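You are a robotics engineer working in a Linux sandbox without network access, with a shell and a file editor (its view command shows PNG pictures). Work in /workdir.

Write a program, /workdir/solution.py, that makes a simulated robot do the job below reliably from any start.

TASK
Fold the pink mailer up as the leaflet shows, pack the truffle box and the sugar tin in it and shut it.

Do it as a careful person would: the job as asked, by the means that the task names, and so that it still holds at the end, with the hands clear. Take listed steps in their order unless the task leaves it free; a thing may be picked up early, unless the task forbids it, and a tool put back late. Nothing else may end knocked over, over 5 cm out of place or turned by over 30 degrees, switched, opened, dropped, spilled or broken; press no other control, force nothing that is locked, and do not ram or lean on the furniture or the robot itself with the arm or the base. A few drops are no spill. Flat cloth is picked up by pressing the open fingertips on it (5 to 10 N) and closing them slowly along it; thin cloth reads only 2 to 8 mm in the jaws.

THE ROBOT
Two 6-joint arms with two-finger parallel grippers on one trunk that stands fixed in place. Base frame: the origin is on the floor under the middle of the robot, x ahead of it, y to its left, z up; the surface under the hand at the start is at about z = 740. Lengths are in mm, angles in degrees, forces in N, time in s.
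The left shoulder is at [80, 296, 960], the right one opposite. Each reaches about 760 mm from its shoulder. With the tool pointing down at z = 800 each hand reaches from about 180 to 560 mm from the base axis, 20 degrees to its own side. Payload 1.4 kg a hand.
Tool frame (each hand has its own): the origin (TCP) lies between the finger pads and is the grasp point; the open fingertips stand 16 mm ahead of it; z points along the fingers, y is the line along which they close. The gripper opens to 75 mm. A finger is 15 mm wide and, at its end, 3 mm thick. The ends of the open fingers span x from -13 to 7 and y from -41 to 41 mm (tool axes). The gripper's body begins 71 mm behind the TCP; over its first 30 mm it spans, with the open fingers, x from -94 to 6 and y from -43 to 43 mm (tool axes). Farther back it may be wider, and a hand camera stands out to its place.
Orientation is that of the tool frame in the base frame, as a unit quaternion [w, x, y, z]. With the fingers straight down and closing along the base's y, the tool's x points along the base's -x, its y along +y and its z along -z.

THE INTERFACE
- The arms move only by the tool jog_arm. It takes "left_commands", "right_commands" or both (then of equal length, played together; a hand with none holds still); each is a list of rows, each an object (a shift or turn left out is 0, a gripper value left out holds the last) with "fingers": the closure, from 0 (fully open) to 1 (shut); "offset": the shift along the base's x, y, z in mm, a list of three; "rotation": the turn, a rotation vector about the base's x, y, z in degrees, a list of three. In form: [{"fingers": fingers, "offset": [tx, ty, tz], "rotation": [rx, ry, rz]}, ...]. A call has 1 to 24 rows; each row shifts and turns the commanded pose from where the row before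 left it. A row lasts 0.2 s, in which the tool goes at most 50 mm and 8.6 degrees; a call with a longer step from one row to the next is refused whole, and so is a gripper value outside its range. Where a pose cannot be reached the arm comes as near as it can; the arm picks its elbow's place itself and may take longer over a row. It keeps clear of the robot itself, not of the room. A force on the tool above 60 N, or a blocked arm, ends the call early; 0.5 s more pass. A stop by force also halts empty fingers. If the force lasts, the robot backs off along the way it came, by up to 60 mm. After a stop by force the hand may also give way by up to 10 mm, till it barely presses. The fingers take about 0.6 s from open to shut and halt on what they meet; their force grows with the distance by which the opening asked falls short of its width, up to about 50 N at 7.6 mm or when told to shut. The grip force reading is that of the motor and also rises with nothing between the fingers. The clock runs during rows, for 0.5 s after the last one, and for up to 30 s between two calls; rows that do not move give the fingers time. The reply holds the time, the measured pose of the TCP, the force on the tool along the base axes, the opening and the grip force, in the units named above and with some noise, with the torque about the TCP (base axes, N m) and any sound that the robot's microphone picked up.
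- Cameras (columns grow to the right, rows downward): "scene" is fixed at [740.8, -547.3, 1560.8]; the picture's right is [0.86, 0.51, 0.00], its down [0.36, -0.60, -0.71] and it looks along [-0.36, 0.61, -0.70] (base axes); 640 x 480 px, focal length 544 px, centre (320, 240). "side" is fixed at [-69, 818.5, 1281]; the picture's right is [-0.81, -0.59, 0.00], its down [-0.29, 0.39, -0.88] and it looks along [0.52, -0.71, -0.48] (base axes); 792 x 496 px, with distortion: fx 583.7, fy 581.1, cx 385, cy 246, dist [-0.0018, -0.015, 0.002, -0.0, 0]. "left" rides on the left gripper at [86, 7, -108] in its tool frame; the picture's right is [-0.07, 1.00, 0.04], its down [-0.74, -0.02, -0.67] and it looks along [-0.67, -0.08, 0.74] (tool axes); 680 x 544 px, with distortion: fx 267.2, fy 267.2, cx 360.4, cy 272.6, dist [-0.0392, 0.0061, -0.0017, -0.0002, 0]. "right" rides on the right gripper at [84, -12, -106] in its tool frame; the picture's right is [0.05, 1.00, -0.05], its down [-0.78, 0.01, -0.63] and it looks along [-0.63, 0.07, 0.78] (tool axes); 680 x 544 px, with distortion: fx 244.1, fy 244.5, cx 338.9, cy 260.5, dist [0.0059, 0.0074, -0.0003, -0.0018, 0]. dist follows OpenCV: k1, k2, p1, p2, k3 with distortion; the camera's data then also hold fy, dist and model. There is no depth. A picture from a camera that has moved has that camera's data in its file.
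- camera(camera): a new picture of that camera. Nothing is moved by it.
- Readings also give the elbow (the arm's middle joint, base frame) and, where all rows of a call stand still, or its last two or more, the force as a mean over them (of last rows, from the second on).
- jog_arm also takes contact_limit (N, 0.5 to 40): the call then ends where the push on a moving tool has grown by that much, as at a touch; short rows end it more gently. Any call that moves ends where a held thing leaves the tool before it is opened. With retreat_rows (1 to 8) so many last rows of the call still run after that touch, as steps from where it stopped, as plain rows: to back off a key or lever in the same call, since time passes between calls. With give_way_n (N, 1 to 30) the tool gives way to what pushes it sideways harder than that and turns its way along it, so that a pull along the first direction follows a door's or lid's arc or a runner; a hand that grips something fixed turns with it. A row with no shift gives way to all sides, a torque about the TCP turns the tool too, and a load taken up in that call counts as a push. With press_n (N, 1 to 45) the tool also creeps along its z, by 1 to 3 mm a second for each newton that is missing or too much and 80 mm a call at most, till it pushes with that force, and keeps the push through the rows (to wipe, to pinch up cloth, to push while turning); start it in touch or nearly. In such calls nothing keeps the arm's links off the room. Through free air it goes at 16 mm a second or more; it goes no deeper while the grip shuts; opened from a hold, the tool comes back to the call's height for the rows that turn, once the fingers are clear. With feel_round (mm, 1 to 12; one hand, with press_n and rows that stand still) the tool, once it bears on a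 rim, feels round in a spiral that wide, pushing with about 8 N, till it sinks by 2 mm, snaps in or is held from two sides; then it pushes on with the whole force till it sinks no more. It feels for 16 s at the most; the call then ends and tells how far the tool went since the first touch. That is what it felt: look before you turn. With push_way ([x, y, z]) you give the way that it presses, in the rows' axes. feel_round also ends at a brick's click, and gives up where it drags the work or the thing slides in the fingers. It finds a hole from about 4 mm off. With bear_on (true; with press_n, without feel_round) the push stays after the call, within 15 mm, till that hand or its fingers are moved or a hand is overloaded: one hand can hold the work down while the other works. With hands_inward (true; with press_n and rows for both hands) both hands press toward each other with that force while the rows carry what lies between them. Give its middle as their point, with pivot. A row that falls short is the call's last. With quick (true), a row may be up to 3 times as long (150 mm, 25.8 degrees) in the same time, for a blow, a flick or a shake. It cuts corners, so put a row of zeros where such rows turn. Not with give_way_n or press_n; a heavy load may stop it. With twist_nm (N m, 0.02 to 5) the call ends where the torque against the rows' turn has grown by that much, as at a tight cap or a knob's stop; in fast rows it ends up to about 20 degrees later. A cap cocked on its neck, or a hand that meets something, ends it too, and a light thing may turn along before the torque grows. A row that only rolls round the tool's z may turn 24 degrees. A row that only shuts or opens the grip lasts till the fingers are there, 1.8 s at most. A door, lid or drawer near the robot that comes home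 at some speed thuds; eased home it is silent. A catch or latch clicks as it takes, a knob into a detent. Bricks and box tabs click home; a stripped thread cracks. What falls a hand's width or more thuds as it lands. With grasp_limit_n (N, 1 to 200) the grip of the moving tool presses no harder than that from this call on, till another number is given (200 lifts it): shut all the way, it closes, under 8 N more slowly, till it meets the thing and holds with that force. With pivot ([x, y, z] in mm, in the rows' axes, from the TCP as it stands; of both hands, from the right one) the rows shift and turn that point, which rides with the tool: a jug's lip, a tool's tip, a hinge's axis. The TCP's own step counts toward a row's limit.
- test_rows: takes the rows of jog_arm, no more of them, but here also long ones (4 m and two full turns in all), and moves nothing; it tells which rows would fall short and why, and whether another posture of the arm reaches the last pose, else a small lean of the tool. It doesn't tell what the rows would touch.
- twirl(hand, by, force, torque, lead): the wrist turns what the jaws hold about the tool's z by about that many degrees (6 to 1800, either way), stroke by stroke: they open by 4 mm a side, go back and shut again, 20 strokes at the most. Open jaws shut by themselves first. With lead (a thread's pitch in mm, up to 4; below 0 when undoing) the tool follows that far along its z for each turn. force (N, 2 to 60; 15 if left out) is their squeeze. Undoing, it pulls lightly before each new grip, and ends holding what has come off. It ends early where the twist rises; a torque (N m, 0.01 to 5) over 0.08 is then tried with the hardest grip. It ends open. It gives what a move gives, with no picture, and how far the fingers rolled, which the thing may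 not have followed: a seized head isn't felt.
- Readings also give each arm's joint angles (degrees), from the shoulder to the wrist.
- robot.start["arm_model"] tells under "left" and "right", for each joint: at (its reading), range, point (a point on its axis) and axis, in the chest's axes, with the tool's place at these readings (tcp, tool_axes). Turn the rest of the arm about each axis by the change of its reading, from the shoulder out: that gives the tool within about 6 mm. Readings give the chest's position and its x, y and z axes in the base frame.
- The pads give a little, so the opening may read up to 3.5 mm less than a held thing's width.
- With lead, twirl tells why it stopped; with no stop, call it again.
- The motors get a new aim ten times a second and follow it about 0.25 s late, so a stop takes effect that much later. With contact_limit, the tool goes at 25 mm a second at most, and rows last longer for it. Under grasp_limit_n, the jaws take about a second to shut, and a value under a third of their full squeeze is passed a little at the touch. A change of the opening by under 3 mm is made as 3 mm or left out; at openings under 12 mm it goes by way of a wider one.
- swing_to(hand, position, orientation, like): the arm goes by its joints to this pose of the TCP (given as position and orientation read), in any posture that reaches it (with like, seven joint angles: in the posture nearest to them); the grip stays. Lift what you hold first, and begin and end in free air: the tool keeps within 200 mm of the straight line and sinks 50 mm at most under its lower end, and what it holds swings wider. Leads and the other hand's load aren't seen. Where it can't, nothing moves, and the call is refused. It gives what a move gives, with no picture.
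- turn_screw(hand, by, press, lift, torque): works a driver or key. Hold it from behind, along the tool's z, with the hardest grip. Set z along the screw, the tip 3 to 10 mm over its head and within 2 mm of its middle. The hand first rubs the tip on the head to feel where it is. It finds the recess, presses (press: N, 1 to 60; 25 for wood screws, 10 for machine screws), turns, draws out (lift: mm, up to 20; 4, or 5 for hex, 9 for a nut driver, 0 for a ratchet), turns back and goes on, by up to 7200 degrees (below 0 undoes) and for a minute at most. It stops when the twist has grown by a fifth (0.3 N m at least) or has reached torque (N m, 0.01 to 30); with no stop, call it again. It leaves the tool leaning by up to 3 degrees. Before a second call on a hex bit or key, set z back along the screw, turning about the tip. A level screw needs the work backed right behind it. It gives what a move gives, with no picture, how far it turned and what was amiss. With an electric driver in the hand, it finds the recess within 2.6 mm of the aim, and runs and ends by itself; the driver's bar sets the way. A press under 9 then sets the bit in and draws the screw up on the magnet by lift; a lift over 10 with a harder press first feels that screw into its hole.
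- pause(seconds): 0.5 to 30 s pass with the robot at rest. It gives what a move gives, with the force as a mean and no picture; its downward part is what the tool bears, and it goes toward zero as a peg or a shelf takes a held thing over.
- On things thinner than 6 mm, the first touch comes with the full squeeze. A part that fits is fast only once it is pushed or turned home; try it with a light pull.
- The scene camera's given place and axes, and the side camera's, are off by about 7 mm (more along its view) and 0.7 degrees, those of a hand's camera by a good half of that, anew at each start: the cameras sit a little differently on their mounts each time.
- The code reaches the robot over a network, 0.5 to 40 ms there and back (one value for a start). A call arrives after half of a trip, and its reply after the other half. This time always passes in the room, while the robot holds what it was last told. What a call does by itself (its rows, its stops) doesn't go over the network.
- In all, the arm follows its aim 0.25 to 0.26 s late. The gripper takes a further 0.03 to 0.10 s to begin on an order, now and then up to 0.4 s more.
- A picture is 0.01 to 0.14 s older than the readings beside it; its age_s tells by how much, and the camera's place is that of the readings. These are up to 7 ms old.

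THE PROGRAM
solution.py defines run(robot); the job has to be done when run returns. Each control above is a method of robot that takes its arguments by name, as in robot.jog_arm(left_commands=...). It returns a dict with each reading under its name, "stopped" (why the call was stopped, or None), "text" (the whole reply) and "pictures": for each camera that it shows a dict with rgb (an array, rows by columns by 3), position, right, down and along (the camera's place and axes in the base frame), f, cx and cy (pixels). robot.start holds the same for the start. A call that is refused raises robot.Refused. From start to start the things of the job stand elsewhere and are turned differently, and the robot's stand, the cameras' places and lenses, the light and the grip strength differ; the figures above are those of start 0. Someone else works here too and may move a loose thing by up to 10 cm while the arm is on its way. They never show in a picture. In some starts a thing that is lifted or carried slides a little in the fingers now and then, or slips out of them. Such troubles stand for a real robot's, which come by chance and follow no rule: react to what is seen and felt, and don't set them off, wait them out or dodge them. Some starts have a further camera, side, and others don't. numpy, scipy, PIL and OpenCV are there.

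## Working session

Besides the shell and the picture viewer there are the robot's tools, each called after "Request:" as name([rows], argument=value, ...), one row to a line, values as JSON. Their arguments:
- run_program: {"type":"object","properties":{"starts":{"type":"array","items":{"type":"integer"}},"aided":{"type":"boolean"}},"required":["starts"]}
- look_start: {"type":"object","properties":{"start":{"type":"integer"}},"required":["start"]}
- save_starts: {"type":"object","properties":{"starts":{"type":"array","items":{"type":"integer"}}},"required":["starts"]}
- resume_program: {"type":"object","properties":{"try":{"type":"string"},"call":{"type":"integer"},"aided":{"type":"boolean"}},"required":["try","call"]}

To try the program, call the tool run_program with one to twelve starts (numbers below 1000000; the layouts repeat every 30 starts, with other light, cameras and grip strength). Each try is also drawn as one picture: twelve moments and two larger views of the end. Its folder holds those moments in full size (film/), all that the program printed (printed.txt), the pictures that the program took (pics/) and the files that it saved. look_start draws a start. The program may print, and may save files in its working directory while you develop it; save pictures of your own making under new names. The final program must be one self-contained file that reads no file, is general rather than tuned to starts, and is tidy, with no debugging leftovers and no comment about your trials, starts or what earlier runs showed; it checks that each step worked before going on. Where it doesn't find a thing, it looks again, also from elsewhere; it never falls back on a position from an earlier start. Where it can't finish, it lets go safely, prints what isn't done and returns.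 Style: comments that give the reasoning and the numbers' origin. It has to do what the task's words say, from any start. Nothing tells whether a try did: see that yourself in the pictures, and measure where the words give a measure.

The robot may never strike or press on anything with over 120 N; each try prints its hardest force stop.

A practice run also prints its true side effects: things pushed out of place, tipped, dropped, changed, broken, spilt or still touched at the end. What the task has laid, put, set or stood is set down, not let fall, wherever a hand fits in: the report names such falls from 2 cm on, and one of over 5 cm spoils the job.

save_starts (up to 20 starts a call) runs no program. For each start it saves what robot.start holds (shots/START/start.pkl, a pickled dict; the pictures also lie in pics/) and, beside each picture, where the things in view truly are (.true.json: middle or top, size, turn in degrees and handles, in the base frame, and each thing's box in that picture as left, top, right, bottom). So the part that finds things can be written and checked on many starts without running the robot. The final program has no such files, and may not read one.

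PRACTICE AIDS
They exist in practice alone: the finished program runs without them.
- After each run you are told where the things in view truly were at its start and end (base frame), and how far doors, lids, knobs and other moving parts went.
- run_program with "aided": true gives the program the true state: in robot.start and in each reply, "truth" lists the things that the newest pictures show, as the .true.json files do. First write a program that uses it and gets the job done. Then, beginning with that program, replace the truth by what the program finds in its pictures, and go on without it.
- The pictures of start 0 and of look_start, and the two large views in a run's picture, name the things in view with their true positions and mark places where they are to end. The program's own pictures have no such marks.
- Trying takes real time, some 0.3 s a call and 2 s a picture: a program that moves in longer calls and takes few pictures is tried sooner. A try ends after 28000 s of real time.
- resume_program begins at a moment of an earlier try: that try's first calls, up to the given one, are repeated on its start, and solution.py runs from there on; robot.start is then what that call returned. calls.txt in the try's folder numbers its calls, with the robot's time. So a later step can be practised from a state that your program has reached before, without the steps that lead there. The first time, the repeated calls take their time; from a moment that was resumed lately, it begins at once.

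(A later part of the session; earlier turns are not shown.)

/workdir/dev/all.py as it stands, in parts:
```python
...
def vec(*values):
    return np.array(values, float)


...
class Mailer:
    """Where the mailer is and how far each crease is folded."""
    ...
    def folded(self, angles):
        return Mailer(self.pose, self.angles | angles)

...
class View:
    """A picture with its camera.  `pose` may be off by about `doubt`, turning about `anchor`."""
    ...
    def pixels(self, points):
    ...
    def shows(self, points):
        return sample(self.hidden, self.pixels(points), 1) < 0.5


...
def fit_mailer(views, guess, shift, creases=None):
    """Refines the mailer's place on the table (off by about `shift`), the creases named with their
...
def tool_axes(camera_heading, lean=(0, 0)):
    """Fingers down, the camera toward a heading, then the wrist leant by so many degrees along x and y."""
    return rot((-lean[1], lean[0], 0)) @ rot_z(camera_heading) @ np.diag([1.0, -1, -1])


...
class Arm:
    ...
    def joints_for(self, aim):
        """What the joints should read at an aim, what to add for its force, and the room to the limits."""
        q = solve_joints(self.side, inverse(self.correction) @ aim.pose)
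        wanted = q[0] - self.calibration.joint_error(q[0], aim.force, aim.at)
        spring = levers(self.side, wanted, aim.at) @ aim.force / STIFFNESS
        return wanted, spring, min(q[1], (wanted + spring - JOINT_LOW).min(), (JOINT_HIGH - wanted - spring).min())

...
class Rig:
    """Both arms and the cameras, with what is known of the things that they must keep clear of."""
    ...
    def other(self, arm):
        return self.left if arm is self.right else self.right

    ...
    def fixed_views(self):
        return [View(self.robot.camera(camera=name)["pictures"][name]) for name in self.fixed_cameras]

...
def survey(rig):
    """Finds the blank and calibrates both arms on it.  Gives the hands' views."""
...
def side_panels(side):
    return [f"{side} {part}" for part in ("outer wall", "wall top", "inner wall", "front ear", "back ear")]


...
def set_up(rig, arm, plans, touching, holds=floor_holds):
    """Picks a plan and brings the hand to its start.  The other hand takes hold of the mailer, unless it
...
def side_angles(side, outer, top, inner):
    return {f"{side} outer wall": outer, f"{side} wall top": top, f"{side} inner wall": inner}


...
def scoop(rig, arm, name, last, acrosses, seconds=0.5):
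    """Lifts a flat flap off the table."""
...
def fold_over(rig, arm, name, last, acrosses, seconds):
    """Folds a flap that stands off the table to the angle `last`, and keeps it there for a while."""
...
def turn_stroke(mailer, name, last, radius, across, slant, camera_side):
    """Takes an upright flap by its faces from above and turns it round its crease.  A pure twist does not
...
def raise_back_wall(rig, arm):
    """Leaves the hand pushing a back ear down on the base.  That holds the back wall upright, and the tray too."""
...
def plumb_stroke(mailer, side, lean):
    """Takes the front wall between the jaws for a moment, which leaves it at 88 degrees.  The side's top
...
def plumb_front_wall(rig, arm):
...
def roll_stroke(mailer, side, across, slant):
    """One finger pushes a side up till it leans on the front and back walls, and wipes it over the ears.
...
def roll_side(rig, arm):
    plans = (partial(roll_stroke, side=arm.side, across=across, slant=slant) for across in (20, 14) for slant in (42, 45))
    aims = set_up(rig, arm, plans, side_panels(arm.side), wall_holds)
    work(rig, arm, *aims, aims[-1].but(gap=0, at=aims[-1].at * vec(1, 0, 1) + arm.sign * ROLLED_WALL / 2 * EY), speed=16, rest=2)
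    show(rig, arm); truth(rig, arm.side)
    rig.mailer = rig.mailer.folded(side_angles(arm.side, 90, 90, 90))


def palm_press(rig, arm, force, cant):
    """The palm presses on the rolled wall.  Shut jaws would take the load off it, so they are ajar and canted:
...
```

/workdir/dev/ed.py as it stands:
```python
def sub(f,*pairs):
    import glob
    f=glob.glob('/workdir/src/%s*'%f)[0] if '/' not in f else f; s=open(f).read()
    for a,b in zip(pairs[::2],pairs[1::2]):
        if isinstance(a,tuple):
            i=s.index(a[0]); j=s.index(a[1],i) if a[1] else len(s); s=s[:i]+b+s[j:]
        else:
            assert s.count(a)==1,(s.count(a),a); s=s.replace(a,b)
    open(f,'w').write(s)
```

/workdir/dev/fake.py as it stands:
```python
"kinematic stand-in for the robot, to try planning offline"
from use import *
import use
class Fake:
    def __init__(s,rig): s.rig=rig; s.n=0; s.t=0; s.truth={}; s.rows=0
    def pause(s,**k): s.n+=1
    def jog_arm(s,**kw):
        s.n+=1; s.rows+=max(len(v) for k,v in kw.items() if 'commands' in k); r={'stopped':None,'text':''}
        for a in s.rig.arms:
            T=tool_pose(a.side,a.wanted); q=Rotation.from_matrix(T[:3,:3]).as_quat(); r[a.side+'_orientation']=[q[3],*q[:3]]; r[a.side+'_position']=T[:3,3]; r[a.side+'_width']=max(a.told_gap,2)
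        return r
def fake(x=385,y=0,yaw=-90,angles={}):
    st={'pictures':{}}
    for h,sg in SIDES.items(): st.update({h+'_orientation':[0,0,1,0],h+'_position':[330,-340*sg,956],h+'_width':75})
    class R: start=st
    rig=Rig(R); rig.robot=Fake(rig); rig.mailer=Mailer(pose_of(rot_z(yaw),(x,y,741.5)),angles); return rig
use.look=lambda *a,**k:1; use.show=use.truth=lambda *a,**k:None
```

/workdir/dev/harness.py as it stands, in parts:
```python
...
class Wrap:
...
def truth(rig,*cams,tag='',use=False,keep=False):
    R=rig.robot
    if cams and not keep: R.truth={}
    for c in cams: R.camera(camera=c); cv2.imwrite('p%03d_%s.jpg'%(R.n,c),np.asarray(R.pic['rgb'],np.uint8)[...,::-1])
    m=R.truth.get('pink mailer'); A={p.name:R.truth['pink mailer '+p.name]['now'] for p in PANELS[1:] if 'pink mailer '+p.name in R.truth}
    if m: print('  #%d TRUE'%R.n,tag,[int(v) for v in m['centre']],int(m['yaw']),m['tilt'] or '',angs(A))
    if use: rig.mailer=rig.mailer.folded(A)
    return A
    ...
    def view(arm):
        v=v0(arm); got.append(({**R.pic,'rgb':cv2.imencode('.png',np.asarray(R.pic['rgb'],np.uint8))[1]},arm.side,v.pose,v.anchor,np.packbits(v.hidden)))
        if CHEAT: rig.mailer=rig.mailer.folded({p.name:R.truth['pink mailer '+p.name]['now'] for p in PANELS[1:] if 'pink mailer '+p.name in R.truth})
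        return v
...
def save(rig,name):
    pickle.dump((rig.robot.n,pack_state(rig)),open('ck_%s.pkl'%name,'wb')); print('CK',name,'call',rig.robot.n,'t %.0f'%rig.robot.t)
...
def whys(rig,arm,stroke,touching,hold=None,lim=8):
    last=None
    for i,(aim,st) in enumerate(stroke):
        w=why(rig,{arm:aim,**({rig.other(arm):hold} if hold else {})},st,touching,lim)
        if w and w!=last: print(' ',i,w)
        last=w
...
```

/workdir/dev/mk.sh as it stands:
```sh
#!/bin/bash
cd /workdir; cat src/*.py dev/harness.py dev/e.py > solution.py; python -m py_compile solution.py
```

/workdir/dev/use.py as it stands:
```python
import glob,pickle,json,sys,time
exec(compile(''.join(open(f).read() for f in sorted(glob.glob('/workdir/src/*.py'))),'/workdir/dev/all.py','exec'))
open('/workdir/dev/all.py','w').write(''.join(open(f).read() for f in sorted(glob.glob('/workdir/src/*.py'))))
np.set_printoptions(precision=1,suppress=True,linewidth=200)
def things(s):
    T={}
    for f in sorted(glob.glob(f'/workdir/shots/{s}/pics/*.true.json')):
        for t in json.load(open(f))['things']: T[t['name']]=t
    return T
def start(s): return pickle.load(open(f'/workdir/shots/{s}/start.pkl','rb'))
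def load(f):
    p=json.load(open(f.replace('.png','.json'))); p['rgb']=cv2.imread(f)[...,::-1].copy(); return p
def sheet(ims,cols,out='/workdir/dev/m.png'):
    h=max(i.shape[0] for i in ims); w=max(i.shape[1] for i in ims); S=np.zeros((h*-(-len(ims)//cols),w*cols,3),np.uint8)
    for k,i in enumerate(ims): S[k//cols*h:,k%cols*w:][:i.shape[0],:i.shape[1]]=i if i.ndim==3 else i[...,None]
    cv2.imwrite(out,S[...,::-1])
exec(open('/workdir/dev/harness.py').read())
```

View /workdir/dev/m.png

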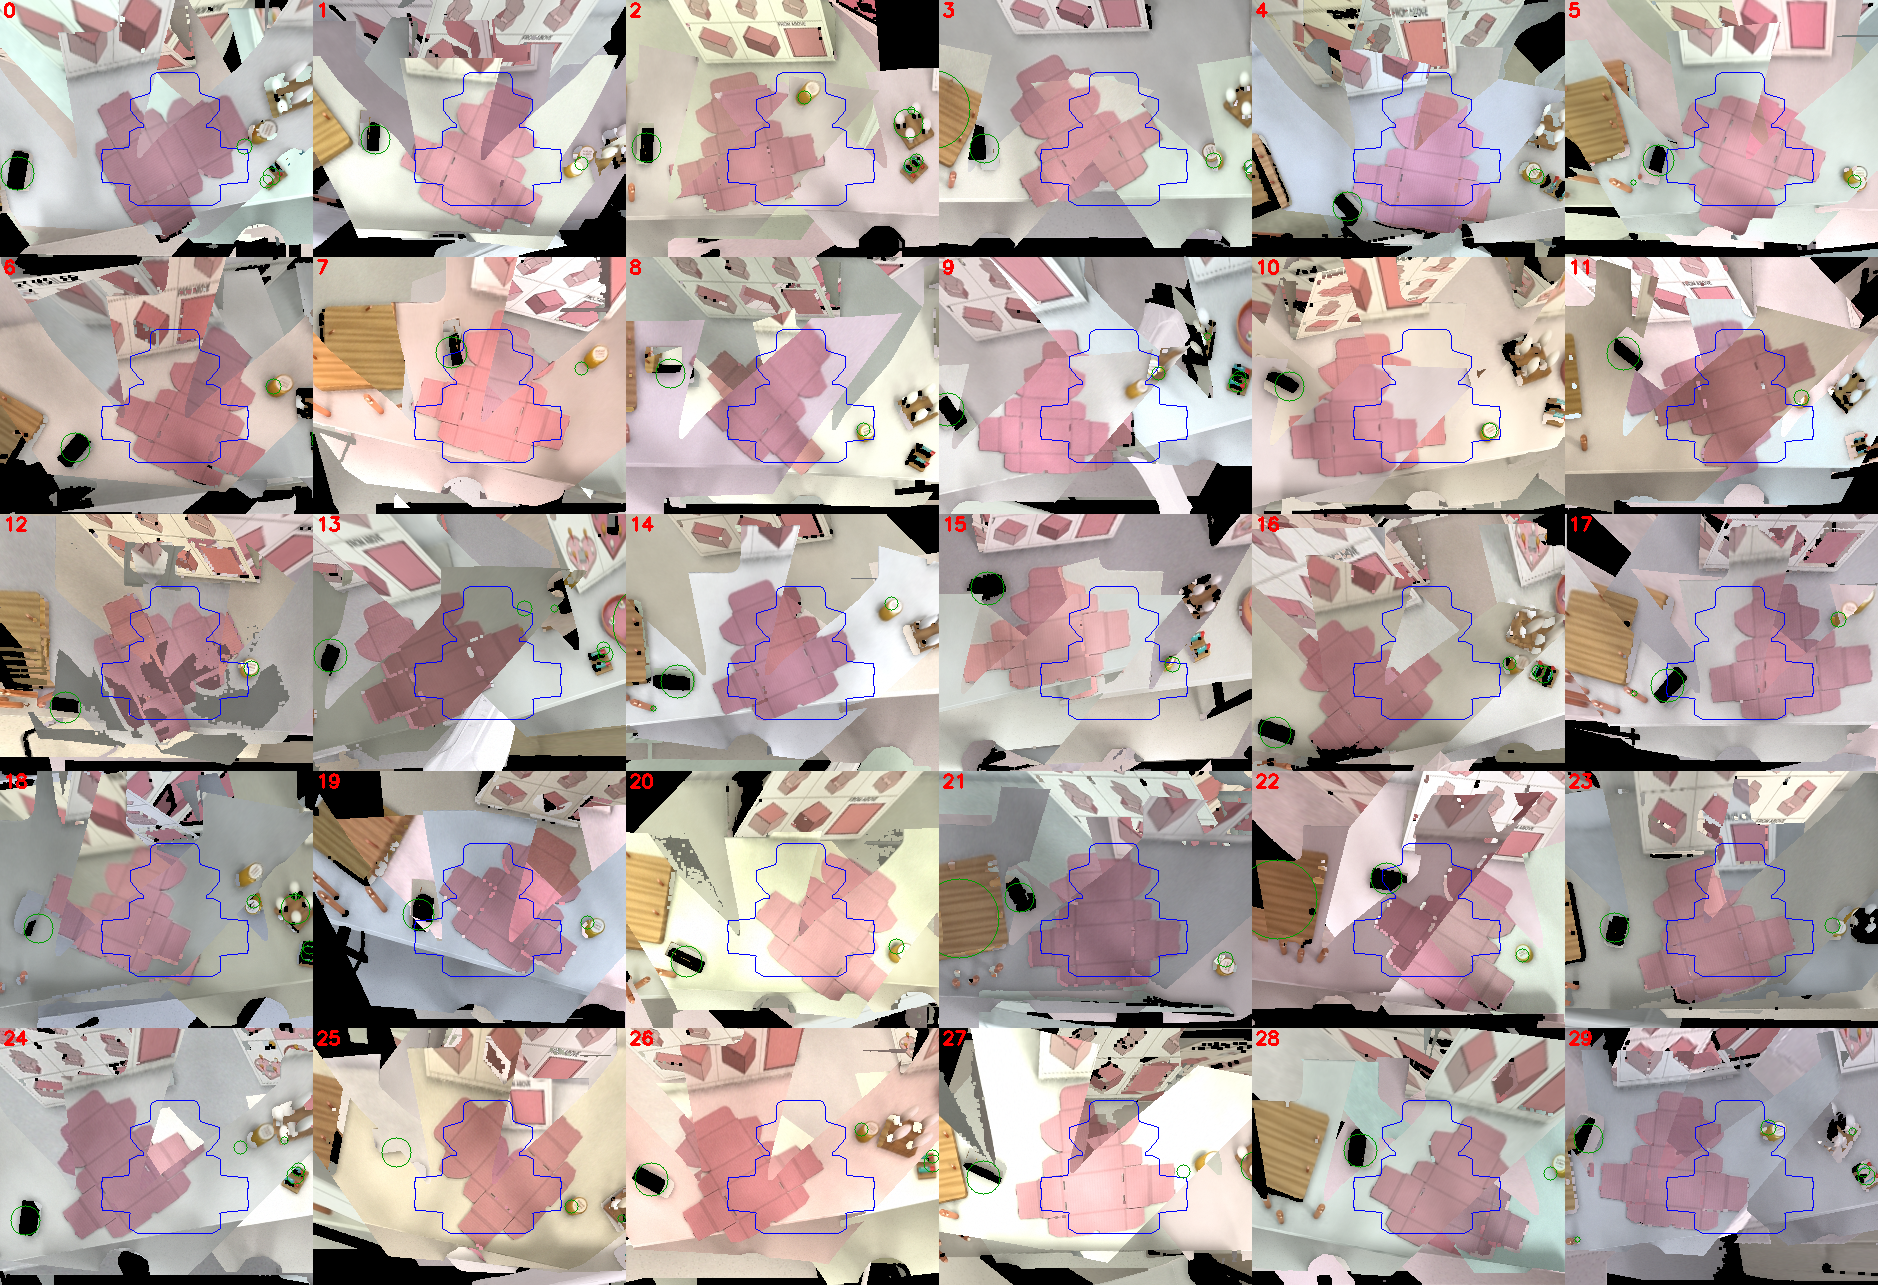

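```bash
cd /workdir/dev; cat > feas.py <<'E'
"feasibility of each stage over work poses: python feas.py 'xs' 'ys' 'yaws' [stages]"
from fake import *
from multiprocessing import Pool
G=use.__dict__; rooms=[]
G.update(explain=lambda r,o:rooms.append(r),explain_travel=lambda *a:None,debug=lambda *a:None)
A={'front wall':93}; B=A|{'left back ear':88,'right back ear':88}; C=B|{'left front ear':88,'right front ear':88}
D=C|side_angles('left',46,12,36)|side_angles('right',46,12,36); T=C|side_angles('left',90,92,88)|side_angles('right',90,92,88)|{'front wall':89,'back wall':89}
W=T|{'left lid wing':93,'right lid wing':93}; FE={'left front ear':-40,'right front ear':-40}
def chain(rig,a):
    b=rig.other(a); raise_back_wall(rig,b); plumb_front_wall(rig,a); roll_side(rig,a); palm_press(rig,a,44,13)
def second(rig,a):
    rig.mailer=rig.mailer.folded(side_angles(a.side,46,12,36)); roll_side(rig,a); palm_press(rig,a,44,13)
ST=dict(fs=({},lambda r,a:scoop(r,a,'front wall',45,[26*a.sign,50*a.sign])),ff=({'front wall':22},lambda r,a:fold_over(r,a,'front wall',154,[26*a.sign,50*a.sign],1)),
 bs=(A|FE,lambda r,a:scoop(r,a,a.side+' back ear',50,[85])),bf=(A|FE|{'left back ear':24,'right back ear':24},lambda r,a:fold_over(r,a,a.side+' back ear',148,[85],1)),
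 fe=(B|FE,crease_front_ear),cs=(C,crease_side),rs=(C|side_angles('left',2,4,36)|side_angles('right',2,4,36),raise_side),ch=(D,chain),s2=(T,second),
 wi=(T,crease_wing),tu=(W,crease_tuck),cl=(W|{'tuck flap':64},close_lid))
names=sys.argv[4].split() if len(sys.argv)>4 else list(ST)
def one(p):
    out='%d %4d %4d '%p
    for n in names:
        out+=' '
        for k in (0,1):
            rig=fake(*p,ST[n][0]); rooms.clear(); rig.travel=lambda arm,goal:setattr(arm,'aim',goal)
            rig.follow=lambda paths,*a,**k:[(setattr(arm,'aim',q[-1]),setattr(arm,'joints',arm.joints_for(q[-1])[0])) for arm,q in paths.items()]
            try: ST[n][1](rig,rig.arms[k]); r=min(rooms,default=6); out+='#' if r>=5.5 else '+' if r>=0 else '-'
            except Trouble as e: out+='.'
    return out
if __name__=='__main__':
    print(' '*15+' '.join(names)); t=time.time()
    for l in Pool(2).imap(one,[(x,y,w) for w in eval(sys.argv[3]) for y in eval(sys.argv[2]) for x in eval(sys.argv[1])]): print(l,flush=True)
    print('%.0f s'%(time.time()-t))
E
export OMP_NUM_THREADS=1; timeout 560 python feas.py 330,360,390,420,450,480,510 0,70,140 -90,
```

```text
               fs ff bs bf fe cs rs ch s2 wi tu cl
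330    0  -90  ++ .. ## ## ## ## ## .. .. .. .. ..
360    0  -90  ++ ++ ## ## ## ## ## ++ ++ ++ .. ..
390    0  -90  ++ ## ## ## ## ## ## ++ ++ ++ ++ ++
420    0  -90  ## ## ## ## ## ## ## .. ++ ++ ++ ++
450    0  -90  ## ## ## ## ## ## ## .. ++ ++ ++ ++
480    0  -90  ++ ## ## ## ## ## ## .. ++ ++ .. ..
510    0  -90  ++ ## .. .. .. ## ## .. ++ ++ .. ..
330   70  -90  -+ .. ## ## #. ## ## .. .. .. .. ..
360   70  -90  +# -+ ## ## #. ## ## .+ ++ ++ .. ..
390   70  -90  ++ ## ## ## #. ## ## .+ ++ ++ .+ -+
420   70  -90  +# ## ## ## #. ## ## .. ++ ++ ++ ++
450   70  -90  -# ## ## ## #. ## ## .. ++ ++ ++ +.
480   70  -90  +# ## #. #. #. ## ## .. ++ ++ .. ..
510   70  -90  .# -# #. #. #. ## ## .. ++ .+ .. ..
330  140  -90  .- .. ## ## #. ## ## .. .. .. .. ..
360  140  -90  -# .+ ## ## #. ## ## .+ ++ .+ .. ..
390  140  -90  -# ## ## ## #. ## ## .+ ++ ++ .+ .+
420  140  -90  -# ## #+ #. #. ## ## .+ ++ .+ ++ +.
450  140  -90  .# +# #. #. #. ## ## .. ++ .+ .. +.
480  140  -90  .# +# #. #. #. ## ## .. ++ .+ .. ..
510  140  -90  .# +# #. #. #. ## ## .. ++ .+ .. ..
162 s
```

```bash
cd /workdir/dev; cat > t.py <<'E'
import sys; sys.argv=sys.argv[:1]
from feas import *
for p in ((420,0,-90),(450,0,-90)):
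    rig=fake(*p,D); L,R=rig.arms; print(p)
    try:
        raise_back_wall(rig,L); print('bw',rooms); plumb_front_wall(rig,R); print('pl',rooms); 
    except Trouble as e: print(e)
    whys(rig,R,roll_stroke(rig.mailer,'right',20,42),side_panels('right'),L.aim,3)
    for lean in (10,30): print(lean); whys(rig,R,plumb_stroke(rig.mailer,'right',lean),['front wall'],L.aim,3)
rig=fake(420,70,-90,B|FE); L,R=rig.arms
st=turn_stroke(rig.mailer,'right front ear',150,40,-100,15,-1)
print([R.joints_for(a)[0].round() for a,_ in st[::8]])
whys(rig,R,st,['right front ear'],None,3)
E
python t.py
```

```text
(420, 0, -90)
the hands find no room
  24 3 r rwt h(-6,-68); 3 r riw h(-6,-68)
10
30
(450, 0, -90)
the hands find no room
  24 3 r rwt h(-6,-68); 3 r riw h(-6,-68)
10
30
[array([ 27.,  19., 118.,  38.,  15., 118.]), array([24., 47., 86., 53., 16., 76.]), array([34., 84., 14., 97.,  8., 26.]), array([ 46.,  84.,  14.,  98.,  -2., -13.]), array([32., 84., 14., 97.,  9., 31.])]
  0 1 r own [ 27  19 118  38  15 118]
  1 -52 r own [ 29  26 121  28  15 120]
  14 -50 r own [31 76 29 88 10 37]
  15 -59 r own [32 84 14 97  9 31]
  16 -59 r own [34 84 14 97  8 26]
  17 -62 r own [36 84 14 98  6 20]
  18 -64 r own [38 84 14 98  5 14]
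  19 -66 r own [39 84 14 99  4  9]
  20 -67 r own [41 84 14 99  2  3]; -1 r fw f(5,14)
  21 -68 r own [43 84 14 99  1 -2]; -6 r fw f(4,9)
  22 -67 r own [45 84 14 99 -1 -8]; -12 r fw f(1,-14)
  23 -65 r own [ 46  84  14  98  -2 -13]; -12 r fw f(1,-14)
  25 -67 r own [45 84 14 99 -1 -8]; -12 r fw f(1,-14)
  26 -68 r own [43 84 14 99  1 -2]; -6 r fw f(4,9)
  27 -67 r own [41 84 14 99  2  3]; -1 r fw f(5,14)
  28 -66 r own [39 84 14 99  4  9]
  29 -64 r own [38 84 14 98  5 14]
  30 -62 r own [36 84 14 98  6 20]
  31 -59 r own [34 84 14 97  8 26]
  32 -59 r own [32 84 14 97  9 31]
  35 -64 r own [ 32  79  14 102   9  31]
```

```bash
cd /workdir/dev
cat > p.py <<'E'
from ed import sub
sub('i_','tool_axes(-90, (0, -max(0, angle - 48)))','tool_axes(-90, (0, -max(slant * (1 - angle / 96), angle - 48)))',
'def ear_grip(mailer, side, angle, gap, off=0):','def ear_grip(mailer, side, slant, angle, gap, off=0):',
'def pull_stroke(mailer, side):','def pull_stroke(mailer, side, slant):','ear_grip(mailer, side, angle, 0)\n','ear_grip(mailer, side, slant, angle, 0)\n',
'[ear_grip(mailer, side, first, 36, 45), ear_grip(mailer, side, first, 36), *stages]','[ear_grip(mailer, side, slant, first, 36, 45), ear_grip(mailer, side, slant, first, 36), *stages]',
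'    start, astride, *aims = set_up(rig, arm, [partial(pull_stroke, side=arm.side)], [ear])\n',
'''    plans = (partial(pull_stroke, side=arm.side, slant=slant) for slant in (0, 8, 16, 24))
    start, astride, *aims = set_up(rig, arm, plans, [ear])
    slant = math.degrees(math.acos(-start.axes[2, 2] * 0.99999))
''','ear_grip(rig.mailer, arm.side, angle, 0)[0]','ear_grip(rig.mailer, arm.side, slant, angle, 0)[0]')
sub('g_','    print([a.calibration.values[12:15] for a in rig.arms])\n    miss','    miss','    print([a.calibration.values[12:15] for a in rig.arms])\n','')
E
python p.py; OMP_NUM_THREADS=1 python feas.py 420,450,470 0, -90, ch
cat >> harness.py <<'E'
_View=View.__init__
def _vi(s,p): _View(s,p); s.pic=p
View.__init__=_vi
def dump_views(name,views,**extra):
    pickle.dump(dict(views=[({**v.pic,'rgb':cv2.imencode('.png',np.asarray(v.pic['rgb'],np.uint8))[1]},getattr(v,'side',None),v.pose,v.anchor,np.packbits(v.hidden)) for v in views],**extra),open(name,'wb'))
def load_views(f):
    d=pickle.load(open(f,'rb')); V=[]
    for p,side,pose,anchor,hid in d['views']:
        v=View({**p,'rgb':cv2.imdecode(p['rgb'],1)}); v.side,v.pose,v.anchor=side,pose,anchor; v.hidden=np.unpackbits(hid)[:v.hidden.size].reshape(v.hidden.shape)
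        if side: v.doubt=vec(1.5,1.5,1.5,.35,.35,.35)
        V.append(v)
    return V,d
E
cat > e.py <<'E'
def main(robot):
    rig=Rig(Wrap(robot)); L,R=rig.arms
    V=survey(rig); V+=[rig.view(a) for a in rig.arms]+rig.fixed_views()
    dump_views('survey.pkl',V,pose=rig.mailer.pose,truth=rig.robot.truth); print(rig.mailer.middle); truth(rig); save(rig,'cal')
E
sh mk.sh
```

```text
               ch
420    0  -90  ++
450    0  -90  ++
470    0  -90  ++
3 s
```

Request:
run_program(starts=[4,5,13,19,22,27], aided=true)

```text
start 4: the program ran to its end; ended at 103 s after 56 calls; force stops 0; side effects: none; picture: runs/086_start4/film.png
truly, at the start (base frame, mm): pink mailer middle [333.0, 15.0, 734.0], turned -102.0 degrees; truffle box middle [288.0, 256.0, 743.0], turned -140.0 degrees; pink mailer inside top [337.0, 14.0, 735.0], turned -102.0 degrees; sugar tin middle [386.0, -351.0, 742.0], turned -141.0 degrees; pink mailer left outer wall middle [360.0, 140.0, 734.0], turned to -0.0 degrees (shut 90.0, open 0.0); pink mailer left wall top middle [367.0, 176.0, 734.0], turned to -0.0 degrees (shut 90.0, open 0.0); pink mailer left inner wall middle [375.0, 211.0, 734.0], turned to -0.0 degrees (shut 90.0, open 0.0); pink mailer left back ear middle [446.0, 110.0, 734.0], turned to 0.0 degrees (shut 90.0, open 0.0); pink mailer left front ear middle [268.0, 148.0, 734.0], turned to -0.0 degrees (shut 90.0, open 0.0); pink mailer right outer wall middle [306.0, -109.0, 734.0], turned to -0.0 degrees (shut 90.0, open 0.0); pink mailer right wall top middle [299.0, -145.0, 734.0], turned to 0.0 degrees (shut 90.0, open 0.0); pink mailer right inner wall middle [291.0, -180.0, 734.0], turned to 0.0 degrees (shut 90.0, open 0.0);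 pink mailer right back ear middle [398.0, -117.0, 734.0], turned to 0.0 degrees (shut 90.0, open 0.0); pink mailer back wall middle [424.0, -4.0, 734.0], turned to -0.0 degrees (shut 90.0, open 0.0); pink mailer right front ear middle [220.0, -79.0, 734.0], turned to -0.0 degrees (shut 90.0, open 0.0); pink mailer front wall middle [243.0, 35.0, 734.0], turned to 0.0 degrees (shut 90.0, open 0.0)
truly, at the end (base frame, mm): pink mailer middle [333.0, 15.0, 734.0], turned -102.0 degrees; truffle box middle [288.0, 256.0, 743.0], turned -140.0 degrees; pink mailer inside top [337.0, 14.0, 735.0], turned -102.0 degrees; sugar tin middle [386.0, -351.0, 742.0], turned -141.0 degrees; battery middle [348.0, -421.0, 747.0], turned -29.0 degrees; battery middle [328.0, -457.0, 747.0], turned -29.0 degrees; battery rest middle [338.0, -439.0, 740.0], turned -29.0 degrees; white globe middle [500.0, -358.0, 758.0], turned -16.0 degrees; white globe middle [484.0, -417.0, 758.0], turned -16.0 degrees; pink mailer left inner wall middle [375.0, 211.0, 734.0], turned to 0.0 degrees (shut 90.0, open 0.0); copper post middle [195.0, 462.0, 763.0], turned -27.0 degrees; pink mailer right inner wall middle [291.0, -180.0, 734.0], turned to -0.0 degrees (shut 90.0, open 0.0); pink mailer left wall top middle [367.0, 176.0, 734.0], turned to 0.0 degrees (shut 90.0, open 0.0); globe holder middle [522.0, -396.0, 738.0], turned -106.0 degrees; white globe middle [559.0, -374.0, 758.0], turned -16.0 degrees; white globe middle [543.0, -434.0, 758.0], turned -16.0 degrees
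truly, parts that move: pink mailer left outer wall turns from 90 (shut) to 0 (open) degrees: -0 at the start, -0 to -0 on the way, -0 at the end; pink mailer left wall top turns from 90 (shut) to 0 (open) degrees: -0 at the start, -0 to -0 on the way, 0 at the end; pink mailer left inner wall turns from 90 (shut) to 0 (open) degrees: -0 at the start, -0 to -0 on the way, 0 at the end; pink mailer left back ear turns from 90 (shut) to 0 (open) degrees: 0 at the start, 0 to 0 on the way, 0 at the end; pink mailer left front ear turns from 90 (shut) to 0 (open) degrees: -0 at the start, -0 to -0 on the way, 0 at the end; pink mailer right outer wall turns from 90 (shut) to 0 (open) degrees: -0 at the start, -0 to -0 on the way, 0 at the end; pink mailer right wall top turns from 90 (shut) to 0 (open) degrees: 0 at the start, 0 to 0 on the way, -0 at the end; pink mailer right inner wall turns from 90 (shut) to 0 (open) degrees: 0 at the start, 0 to 0 on the way, -0 at the end
   travel r -3 ends 21 34 at 0/16 22 r own [30 17 84 77  0 30]
Calibrated on 18 pictures to 1.2 mm.
[322.9  13.1 733.3]
  #56 TRUE  [333, 15, 734] -102  
CK cal call 56 t 100

start 5: the program ran to its end; ended at 109 s after 56 calls; force stops 0; side effects: none; picture: runs/086_start5/film.png
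truly, at the start (base frame, mm): pink mailer middle [503.0, -62.0, 736.0], turned 65.0 degrees; truffle box middle [437.0, 260.0, 746.0], turned -16.0 degrees; pink mailer inside top [500.0, -60.0, 738.0], turned 65.0 degrees; sugar tin middle [369.0, -367.0, 744.0], turned 86.0 degrees; pink mailer right lid wing middle [380.0, 112.0, 736.0], turned to 0.0 degrees (shut 90.0, open 0.0); pink mailer tuck flap middle [257.0, 51.0, 736.0], turned to -0.0 degrees (shut 90.0, open 0.0); pink mailer lid middle [336.0, 15.0, 736.0], turned to -0.0 degrees (shut 90.0, open 0.0); pink mailer right back ear middle [469.0, 82.0, 736.0], turned to -0.0 degrees (shut 90.0, open 0.0); pink mailer back wall middle [419.0, -23.0, 736.0], turned to -0.0 degrees (shut 90.0, open 0.0); pink mailer left lid wing middle [291.0, -83.0, 736.0], turned to 0.0 degrees (shut 90.0, open 0.0); pink mailer left inner wall middle [420.0, -244.0, 736.0], turned to 0.0 degrees (shut 90.0, open 0.0); pink mailer left back ear middle [372.0, -129.0, 736.0], turned to 0.0 degrees (shut 90.0, open 0.0); pink mailer left wall top middle [435.0, -211.0, 736.0], turned to 0.0 degrees (shut 90.0, open 0.0); pink mailer left outer wall middle [450.0, -177.0, 736.0], turned to -0.0 degrees (shut 90.0, open 0.0); copper post middle [367.0, 340.0, 766.0], turned 24.0 degrees; pink mailer right outer wall middle [556.0, 54.0, 736.0], turned to -0.0 degrees (shut 90.0, open 0.0)
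truly, at the end (base frame, mm): pink mailer middle [503.0, -62.0, 736.0], turned 65.0 degrees; truffle box middle [437.0, 260.0, 746.0], turned -16.0 degrees; pink mailer inside top [500.0, -60.0, 738.0], turned 65.0 degrees; sugar tin middle [369.0, -367.0, 744.0], turned 86.0 degrees; copper post middle [367.0, 340.0, 766.0], turned 24.0 degrees; copper post middle [359.0, 445.0, 766.0], turned -48.0 degrees; copper post middle [404.0, 447.0, 766.0], turned -56.0 degrees; pink mailer left inner wall middle [420.0, -244.0, 736.0], turned to -0.0 degrees (shut 90.0, open 0.0); pink mailer left wall top middle [435.0, -211.0, 736.0], turned to -0.0 degrees (shut 90.0, open 0.0); copper post middle [315.0, 547.0, 766.0], turned -1.0 degrees; pink mailer left outer wall middle [451.0, -177.0, 736.0], turned to 0.0 degrees (shut 90.0, open 0.0); pink mailer left back ear middle [372.0, -130.0, 736.0], turned to 0.0 degrees (shut 90.0, open 0.0); pink mailer right lid wing middle [381.0, 112.0, 736.0], turned to 0.0 degrees (shut 90.0, open 0.0); pink mailer left front ear middle [538.0, -205.0, 736.0], turned to 0.0 degrees (shut 90.0, open 0.0); pink mailer left lid wing middle [292.0, -83.0, 736.0], turned to 0.0 degrees (shut 90.0, open 0.0); battery middle [425.0, -589.0, 749.0], turned -136.0 degrees
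truly, parts that move: pink mailer right lid wing turns from 90 (shut) to 0 (open) degrees: 0 at the start, 0 to 0 on the way, 0 at the end; pink mailer tuck flap turns from 90 (shut) to 0 (open) degrees: -0 at the start, -0 to -0 on the way, -0 at the end; pink mailer lid turns from 90 (shut) to 0 (open) degrees: -0 at the start, -0 to -0 on the way, -0 at the end; pink mailer right back ear turns from 90 (shut) to 0 (open) degrees: -0 at the start, -0 to -0 on the way, 0 at the end; pink mailer back wall turns from 90 (shut) to 0 (open) degrees: -0 at the start, -0 to -0 on the way, 0 at the end; pink mailer left lid wing turns from 90 (shut) to 0 (open) degrees: 0 at the start, 0 to 0 on the way, 0 at the end; pink mailer left inner wall turns from 90 (shut) to 0 (open) degrees: 0 at the start, 0 to 0 on the way, -0 at the end; pink mailer left back ear turns from 90 (shut) to 0 (open) degrees: 0 at the start, 0 to 0 on the way, 0 at the end
Calibrated on 18 pictures to 1.2 mm.
[507.4 -65.7 734.8]
  #56 TRUE  [503, -62, 736] 65  
CK cal call 56 t 106

start 13: the program ran to its end; ended at 109 s after 56 calls; force stops 0; side effects: none; picture: runs/086_start13/film.png
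truly, at the start (base frame, mm): pink mailer middle [412.0, 200.0, 737.0], turned -68.0 degrees; truffle box middle [496.0, 504.0, 747.0], turned 157.0 degrees; pink mailer inside top [416.0, 202.0, 738.0], turned -68.0 degrees; sugar tin middle [649.0, -118.0, 744.0], turned -13.0 degrees; copper post middle [240.0, 666.0, 766.0], turned -37.0 degrees; copper post middle [281.0, 595.0, 766.0], turned -32.0 degrees; battery middle [482.0, -380.0, 750.0], turned -73.0 degrees; battery rest middle [501.0, -375.0, 743.0], turned -73.0 degrees; copper post middle [249.0, 780.0, 766.0], turned 69.0 degrees; battery middle [520.0, -369.0, 750.0], turned -73.0 degrees; copper post middle [179.0, 807.0, 766.0], turned -10.0 degrees; marquee heart middle [599.0, -525.0, 748.0], turned -87.0 degrees; napkin holder middle [435.0, 789.0, 750.0], turned -75.0 degrees; pink mailer left inner wall middle [336.0, 385.0, 737.0], turned to -0.0 degrees (shut 90.0, open 0.0); white globe middle [663.0, -269.0, 760.0], turned 14.0 degrees; white globe middle [649.0, -212.0, 760.0], turned 14.0 degrees
truly, at the end (base frame, mm): pink mailer middle [412.0, 200.0, 737.0], turned -68.0 degrees; truffle box middle [496.0, 504.0, 747.0], turned 157.0 degrees; pink mailer inside top [416.0, 202.0, 738.0], turned -68.0 degrees; sugar tin middle [649.0, -118.0, 744.0], turned -13.0 degrees; pink mailer left wall top middle [350.0, 352.0, 737.0], turned to -0.0 degrees (shut 90.0, open 0.0); pink mailer left outer wall middle [364.0, 318.0, 737.0], turned to 0.0 degrees (shut 90.0, open 0.0); pink mailer left inner wall middle [336.0, 385.0, 737.0], turned to -0.0 degrees (shut 90.0, open 0.0); pink mailer left front ear middle [283.0, 273.0, 737.0], turned to 0.0 degrees (shut 90.0, open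 0.0); pink mailer left back ear middle [452.0, 343.0, 737.0], turned to 0.0 degrees (shut 90.0, open 0.0); battery middle [482.0, -380.0, 750.0], turned -73.0 degrees; pink mailer front wall middle [327.0, 165.0, 737.0], turned to 0.0 degrees (shut 90.0, open 0.0); battery rest middle [501.0, -375.0, 743.0], turned -73.0 degrees; battery middle [520.0, -369.0, 750.0], turned -73.0 degrees; pink mailer back wall middle [498.0, 236.0, 737.0], turned to -0.0 degrees (shut 90.0, open 0.0); pink mailer left lid wing middle [541.0, 369.0, 737.0], turned to 0.0 degrees (shut 90.0, open 0.0); copper post middle [281.0, 595.0, 766.0], turned -32.0 degrees
truly, parts that move: pink mailer left inner wall turns from 90 (shut) to 0 (open) degrees: -0 at the start, -0 to -0 on the way, -0 at the end; pink mailer left wall top turns from 90 (shut) to 0 (open) degrees: -0 at the start, -0 to -0 on the way, -0 at the end; pink mailer left outer wall turns from 90 (shut) to 0 (open) degrees: -0 at the start, -0 to -0 on the way, 0 at the end; pink mailer left front ear turns from 90 (shut) to 0 (open) degrees: -0 at the start, -0 to -0 on the way, 0 at the end; pink mailer left back ear turns from 90 (shut) to 0 (open) degrees: 0 at the start, 0 to 0 on the way, 0 at the end; pink mailer front wall turns from 90 (shut) to 0 (open) degrees: 0 at the start, 0 to 0 on the way, 0 at the end; pink mailer back wall turns from 90 (shut) to 0 (open) degrees: -0 at the start, -0 to -0 on the way, -0 at the end; pink mailer left lid wing turns from 90 (shut) to 0 (open) degrees: 0 at the start, 0 to 0 on the way, 0 at the end
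Calibrated on 17 pictures to 1.6 mm.
[423.2 203.5 737.2]
  #56 TRUE  [412, 200, 737] -68  
CK cal call 56 t 107

start 19: the program ran to its end; ended at 115 s after 59 calls; force stops 0; side effects: none; picture: runs/086_start19/film.png
truly, at the start (base frame, mm): pink mailer middle [485.0, -52.0, 741.0], turned -122.0 degrees; truffle box middle [491.0, 223.0, 751.0], turned 176.0 degrees; pink mailer inside top [488.0, -54.0, 742.0], turned -122.0 degrees; sugar tin middle [465.0, -319.0, 749.0], turned 62.0 degrees; battery middle [258.0, -553.0, 755.0], turned -112.0 degrees; battery middle [297.0, -569.0, 755.0], turned -112.0 degrees; battery rest middle [277.0, -561.0, 747.0], turned -112.0 degrees; white globe middle [397.0, -532.0, 765.0], turned 18.0 degrees; pink mailer front wall middle [407.0, -4.0, 741.0], turned to 0.0 degrees (shut 90.0, open 0.0); white globe middle [416.0, -590.0, 765.0], turned 18.0 degrees; pink mailer right front ear middle [346.0, -103.0, 741.0], turned to -0.0 degrees (shut 90.0, open 0.0); white globe middle [455.0, -512.0, 765.0], turned 18.0 degrees; pink mailer left front ear middle [469.0, 95.0, 741.0], turned to -0.0 degrees (shut 90.0, open 0.0); globe holder middle [436.0, -551.0, 745.0], turned -72.0 degrees; white globe middle [474.0, -570.0, 765.0], turned 18.0 degrees; pink mailer right outer wall middle [418.0, -160.0, 741.0], turned to -0.0 degrees (shut 90.0, open 0.0)
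truly, at the end (base frame, mm): pink mailer middle [485.0, -52.0, 741.0], turned -122.0 degrees; truffle box middle [491.0, 223.0, 751.0], turned 176.0 degrees; pink mailer inside top [489.0, -54.0, 743.0], turned -122.0 degrees; sugar tin middle [465.0, -319.0, 749.0], turned 62.0 degrees; pink mailer right inner wall middle [380.0, -223.0, 741.0], turned to -0.0 degrees (shut 90.0, open 0.0); copper post middle [498.0, 345.0, 770.0], turned -65.0 degrees; pink mailer right wall top middle [399.0, -192.0, 741.0], turned to -0.0 degrees (shut 90.0, open 0.0); copper post middle [479.0, 471.0, 770.0], turned -50.0 degrees; white globe middle [397.0, -532.0, 765.0], turned 18.0 degrees; pink mailer right outer wall middle [418.0, -160.0, 741.0], turned to 0.0 degrees (shut 90.0, open 0.0); white globe middle [455.0, -512.0, 765.0], turned 18.0 degrees; pink mailer right back ear middle [502.0, -199.0, 741.0], turned to 0.0 degrees (shut 90.0, open 0.0); battery middle [258.0, -553.0, 755.0], turned -112.0 degrees; pink mailer right front ear middle [347.0, -103.0, 741.0], turned to 0.0 degrees (shut 90.0, open 0.0); battery middle [297.0, -569.0, 755.0], turned -112.0 degrees; globe holder middle [436.0, -551.0, 745.0], turned -72.0 degrees
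truly, parts that move: pink mailer front wall turns from 90 (shut) to 0 (open) degrees: 0 at the start, 0 to 0 on the way, 0 at the end; pink mailer right front ear turns from 90 (shut) to 0 (open) degrees: -0 at the start, -0 to -0 on the way, 0 at the end; pink mailer left front ear turns from 90 (shut) to 0 (open) degrees: -0 at the start, -0 to -0 on the way, -0 at the end; pink mailer right outer wall turns from 90 (shut) to 0 (open) degrees: -0 at the start, -0 to -0 on the way, 0 at the end; pink mailer right inner wall turns from 90 (shut) to 0 (open) degrees: 0 at the start, 0 to 0 on the way, -0 at the end; pink mailer right wall top turns from 90 (shut) to 0 (open) degrees: 0 at the start, 0 to 0 on the way, -0 at the end; pink mailer right back ear turns from 90 (shut) to 0 (open) degrees: 0 at the start, 0 to 0 on the way, 0 at the end; pink mailer left outer wall turns from 90 (shut) to 0 (open) degrees: -0 at the start, -0 to -0 on the way, 0 at the end
Calibrated on 18 pictures to 1.5 mm.
[480.2 -63.3 740.2]
  #59 TRUE  [485, -52, 741] -122  
CK cal call 59 t 112

start 22: the program ran to its end; ended at 109 s after 56 calls; force stops 0; side effects: none; picture: runs/086_start22/film.png
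truly, at the start (base frame, mm): pink mailer middle [360.0, -45.0, 742.0], turned -123.0 degrees; truffle box middle [605.0, 130.0, 751.0], turned -99.0 degrees; pink mailer inside top [363.0, -47.0, 743.0], turned -123.0 degrees; sugar tin middle [360.0, -307.0, 749.0], turned 114.0 degrees; copper post middle [338.0, 412.0, 771.0], turned 0.0 degrees; copper post middle [364.0, 464.0, 771.0], turned -46.0 degrees; copper post middle [338.0, 348.0, 771.0], turned -9.0 degrees; copper post middle [347.0, 583.0, 771.0], turned -8.0 degrees; white globe middle [375.0, -547.0, 765.0], turned 34.0 degrees; battery middle [221.0, -631.0, 755.0], turned -49.0 degrees; white globe middle [425.0, -514.0, 765.0], turned 34.0 degrees; battery middle [190.0, -658.0, 755.0], turned -49.0 degrees; battery rest middle [205.0, -645.0, 748.0], turned -49.0 degrees; white globe middle [408.0, -597.0, 765.0], turned 34.0 degrees; globe holder middle [417.0, -555.0, 746.0], turned -56.0 degrees; napkin holder middle [540.0, 479.0, 755.0], turned -100.0 degrees
truly, at the end (base frame, mm): pink mailer middle [360.0, -45.0, 742.0], turned -123.0 degrees; truffle box middle [605.0, 130.0, 751.0], turned -99.0 degrees; pink mailer inside top [363.0, -47.0, 743.0], turned -123.0 degrees; sugar tin middle [360.0, -307.0, 749.0], turned 114.0 degrees; copper post middle [338.0, 348.0, 771.0], turned -9.0 degrees; copper post middle [338.0, 412.0, 771.0], turned 0.0 degrees; copper post middle [364.0, 464.0, 771.0], turned -46.0 degrees; pink mailer right back ear middle [372.0, -192.0, 742.0], turned to 0.0 degrees (shut 90.0, open 0.0); pink mailer right inner wall middle [250.0, -212.0, 742.0], turned to -0.0 degrees (shut 90.0, open 0.0); pink mailer right lid wing middle [455.0, -235.0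, 742.0], turned to 0.0 degrees (shut 90.0, open 0.0); white globe middle [425.0, -514.0, 765.0], turned 34.0 degrees; pink mailer right wall top middle [270.0, -182.0, 742.0], turned to -0.0 degrees (shut 90.0, open 0.0); white globe middle [375.0, -547.0, 765.0], turned 34.0 degrees; pink mailer right outer wall middle [290.0, -151.0, 742.0], turned to 0.0 degrees (shut 90.0, open 0.0); copper post middle [347.0, 583.0, 771.0], turned -8.0 degrees; globe holder middle [417.0, -555.0, 746.0], turned -56.0 degrees
truly, parts that move: pink mailer left front ear turns from 90 (shut) to 0 (open) degrees: -0 at the start, -0 to -0 on the way, 0 at the end; pink mailer right inner wall turns from 90 (shut) to 0 (open) degrees: 0 at the start, 0 to 0 on the way, -0 at the end; pink mailer right back ear turns from 90 (shut) to 0 (open) degrees: 0 at the start, 0 to 0 on the way, 0 at the end; pink mailer right lid wing turns from 90 (shut) to 0 (open) degrees: 0 at the start, 0 to 0 on the way, 0 at the end; pink mailer right wall top turns from 90 (shut) to 0 (open) degrees: 0 at the start, 0 to 0 on the way, -0 at the end; pink mailer right outer wall turns from 90 (shut) to 0 (open) degrees: -0 at the start, -0 to -0 on the way, 0 at the end; pink mailer left outer wall turns from 90 (shut) to 0 (open) degrees: -0 at the start, -0 to -0 on the way, 0 at the end; pink mailer front wall turns from 90 (shut) to 0 (open) degrees: 0 at the start, 0 to 0 on the way, 0 at the end
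   travel l -4 ends 34 21 at 28/29 21 l own [-38  37  61  77 -13  10]
   travel r -4 ends 24 43 at 0/79 24 r own [ 16  27  78  76  13 -91]
Calibrated on 18 pictures to 1.7 mm.
[353.3 -42.2 742.5]
  #56 TRUE  [360, -45, 742] -123  
CK cal call 56 t 106

start 27: the program ran to its end; ended at 119 s after 58 calls; force stops 0; side effects: none; picture: runs/086_start27/film.png
truly, at the start (base frame, mm): pink mailer middle [405.0, 88.0, 740.0], turned -82.0 degrees; truffle box middle [471.0, 417.0, 749.0], turned -113.0 degrees; pink mailer inside top [409.0, 88.0, 741.0], turned -82.0 degrees; sugar tin middle [490.0, -221.0, 747.0], turned 97.0 degrees; white globe middle [468.0, -446.0, 763.0], turned 36.0 degrees; battery middle [314.0, -525.0, 752.0], turned -88.0 degrees; battery middle [275.0, -526.0, 752.0], turned -88.0 degrees; battery rest middle [294.0, -525.0, 745.0], turned -88.0 degrees; white globe middle [502.0, -493.0, 763.0], turned 36.0 degrees; white globe middle [515.0, -412.0, 763.0], turned 36.0 degrees; globe holder middle [508.0, -452.0, 744.0], turned -54.0 degrees; white globe middle [549.0, -459.0, 763.0], turned 36.0 degrees; pink mailer left inner wall middle [377.0, 286.0, 740.0], turned to -0.0 degrees (shut 90.0, open 0.0); pink mailer left wall top middle [382.0, 250.0, 740.0], turned to -0.0 degrees (shut 90.0, open 0.0); pink mailer left outer wall middle [387.0, 214.0, 740.0], turned to -0.0 degrees (shut 90.0, open 0.0); pink mailer left front ear middle [299.0, 190.0, 740.0], turned to -0.0 degrees (shut 90.0, open 0.0)
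truly, at the end (base frame, mm): pink mailer middle [405.0, 88.0, 740.0], turned -82.0 degrees; truffle box middle [471.0, 417.0, 749.0], turned -113.0 degrees; pink mailer inside top [409.0, 88.0, 741.0], turned -82.0 degrees; sugar tin middle [490.0, -221.0, 747.0], turned 97.0 degrees; pink mailer left inner wall middle [377.0, 286.0, 740.0], turned to -0.0 degrees (shut 90.0, open 0.0); pink mailer left wall top middle [382.0, 250.0, 740.0], turned to -0.0 degrees (shut 90.0, open 0.0); pink mailer left outer wall middle [387.0, 214.0, 740.0], turned to -0.0 degrees (shut 90.0, open 0.0); white globe middle [468.0, -446.0, 763.0], turned 36.0 degrees; pink mailer left front ear middle [299.0, 190.0, 740.0], turned to -0.0 degrees (shut 90.0, open 0.0); copper post middle [325.0, 518.0, 769.0], turned 9.0 degrees; white globe middle [515.0, -412.0, 763.0], turned 36.0 degrees; battery middle [314.0, -525.0, 752.0], turned -88.0 degrees; battery middle [275.0, -526.0, 752.0], turned -88.0 degrees; pink mailer left back ear middle [479.0, 216.0, 740.0], turned to -0.0 degrees (shut 90.0, open 0.0); battery rest middle [294.0, -525.0, 745.0], turned -88.0 degrees; white globe middle [502.0, -493.0, 763.0], turned 36.0 degrees
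truly, parts that move: pink mailer left inner wall turns from 90 (shut) to 0 (open) degrees: -0 at the start, -0 to -0 on the way, -0 at the end; pink mailer left wall top turns from 90 (shut) to 0 (open) degrees: -0 at the start, -0 to -0 on the way, -0 at the end; pink mailer left outer wall turns from 90 (shut) to 0 (open) degrees: -0 at the start, -0 to -0 on the way, -0 at the end; pink mailer left front ear turns from 90 (shut) to 0 (open) degrees: -0 at the start, -0 to -0 on the way, -0 at the end; pink mailer left back ear turns from 90 (shut) to 0 (open) degrees: 0 at the start, 0 to 0 on the way, -0 at the end; pink mailer front wall turns from 90 (shut) to 0 (open) degrees: 0 at the start, 0 to 0 on the way, 0 at the end; pink mailer back wall turns from 90 (shut) to 0 (open) degrees: -0 at the start, -0 to -0 on the way, -0 at the end; pink mailer right front ear turns from 90 (shut) to 0 (open) degrees: -0 at the start, -0 to -0 on the way, 0 at the end
Calibrated on 17 pictures to 2.0 mm.
[389.5  93.2 741.7]
  #58 TRUE  [405, 88, 740] -82  
CK cal call 58 t 117
```

```bash
cd /workdir/dev
cat > t.py <<'E'
from use import *
ims=[]
for s in (4,5,13,19,22,27):
    V,d=load_views(f'../runs/086_start{s}/survey.pkl'); M=Mailer(d['pose'])
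    for v in V:
        if not v.side: v.doubt=v.doubt*2; sh=[fit_mailer([v],M,.01)[1] for _ in range(2)]; print(s,np.round(sh,2))
    X,Y=np.meshgrid(np.arange(950,100,-2.),np.arange(640,-640,-2.),indexing='ij'); P=np.dstack([X,Y,0*X+M.middle[2]-1.5])
    L=[]
    for v in V:
        px=v.pixels(P).astype(np.float32); im=cv2.remap(v.rgb,px[...,0],px[...,1],1); im[~v.shows(P)]=np.nan; L.append(im)
    im=np.nan_to_num(np.nanmedian(L,0)); ims.append(np.clip(im*190,0,255).astype(np.uint8))
sheet(ims,3)
E
python -W ignore t.py
```

```text
4 [0.4 0.4]
4 [1. 1.]
5 [1. 1.]
5 [1. 1.]
13 [0.9 0.9]
13 [1. 1.]
19 [1. 1.]
19 [0.9 0.9]
22 [1. 1.]
22 [1. 1.]
27 [1. 1.]
27 [1. 1.]
```

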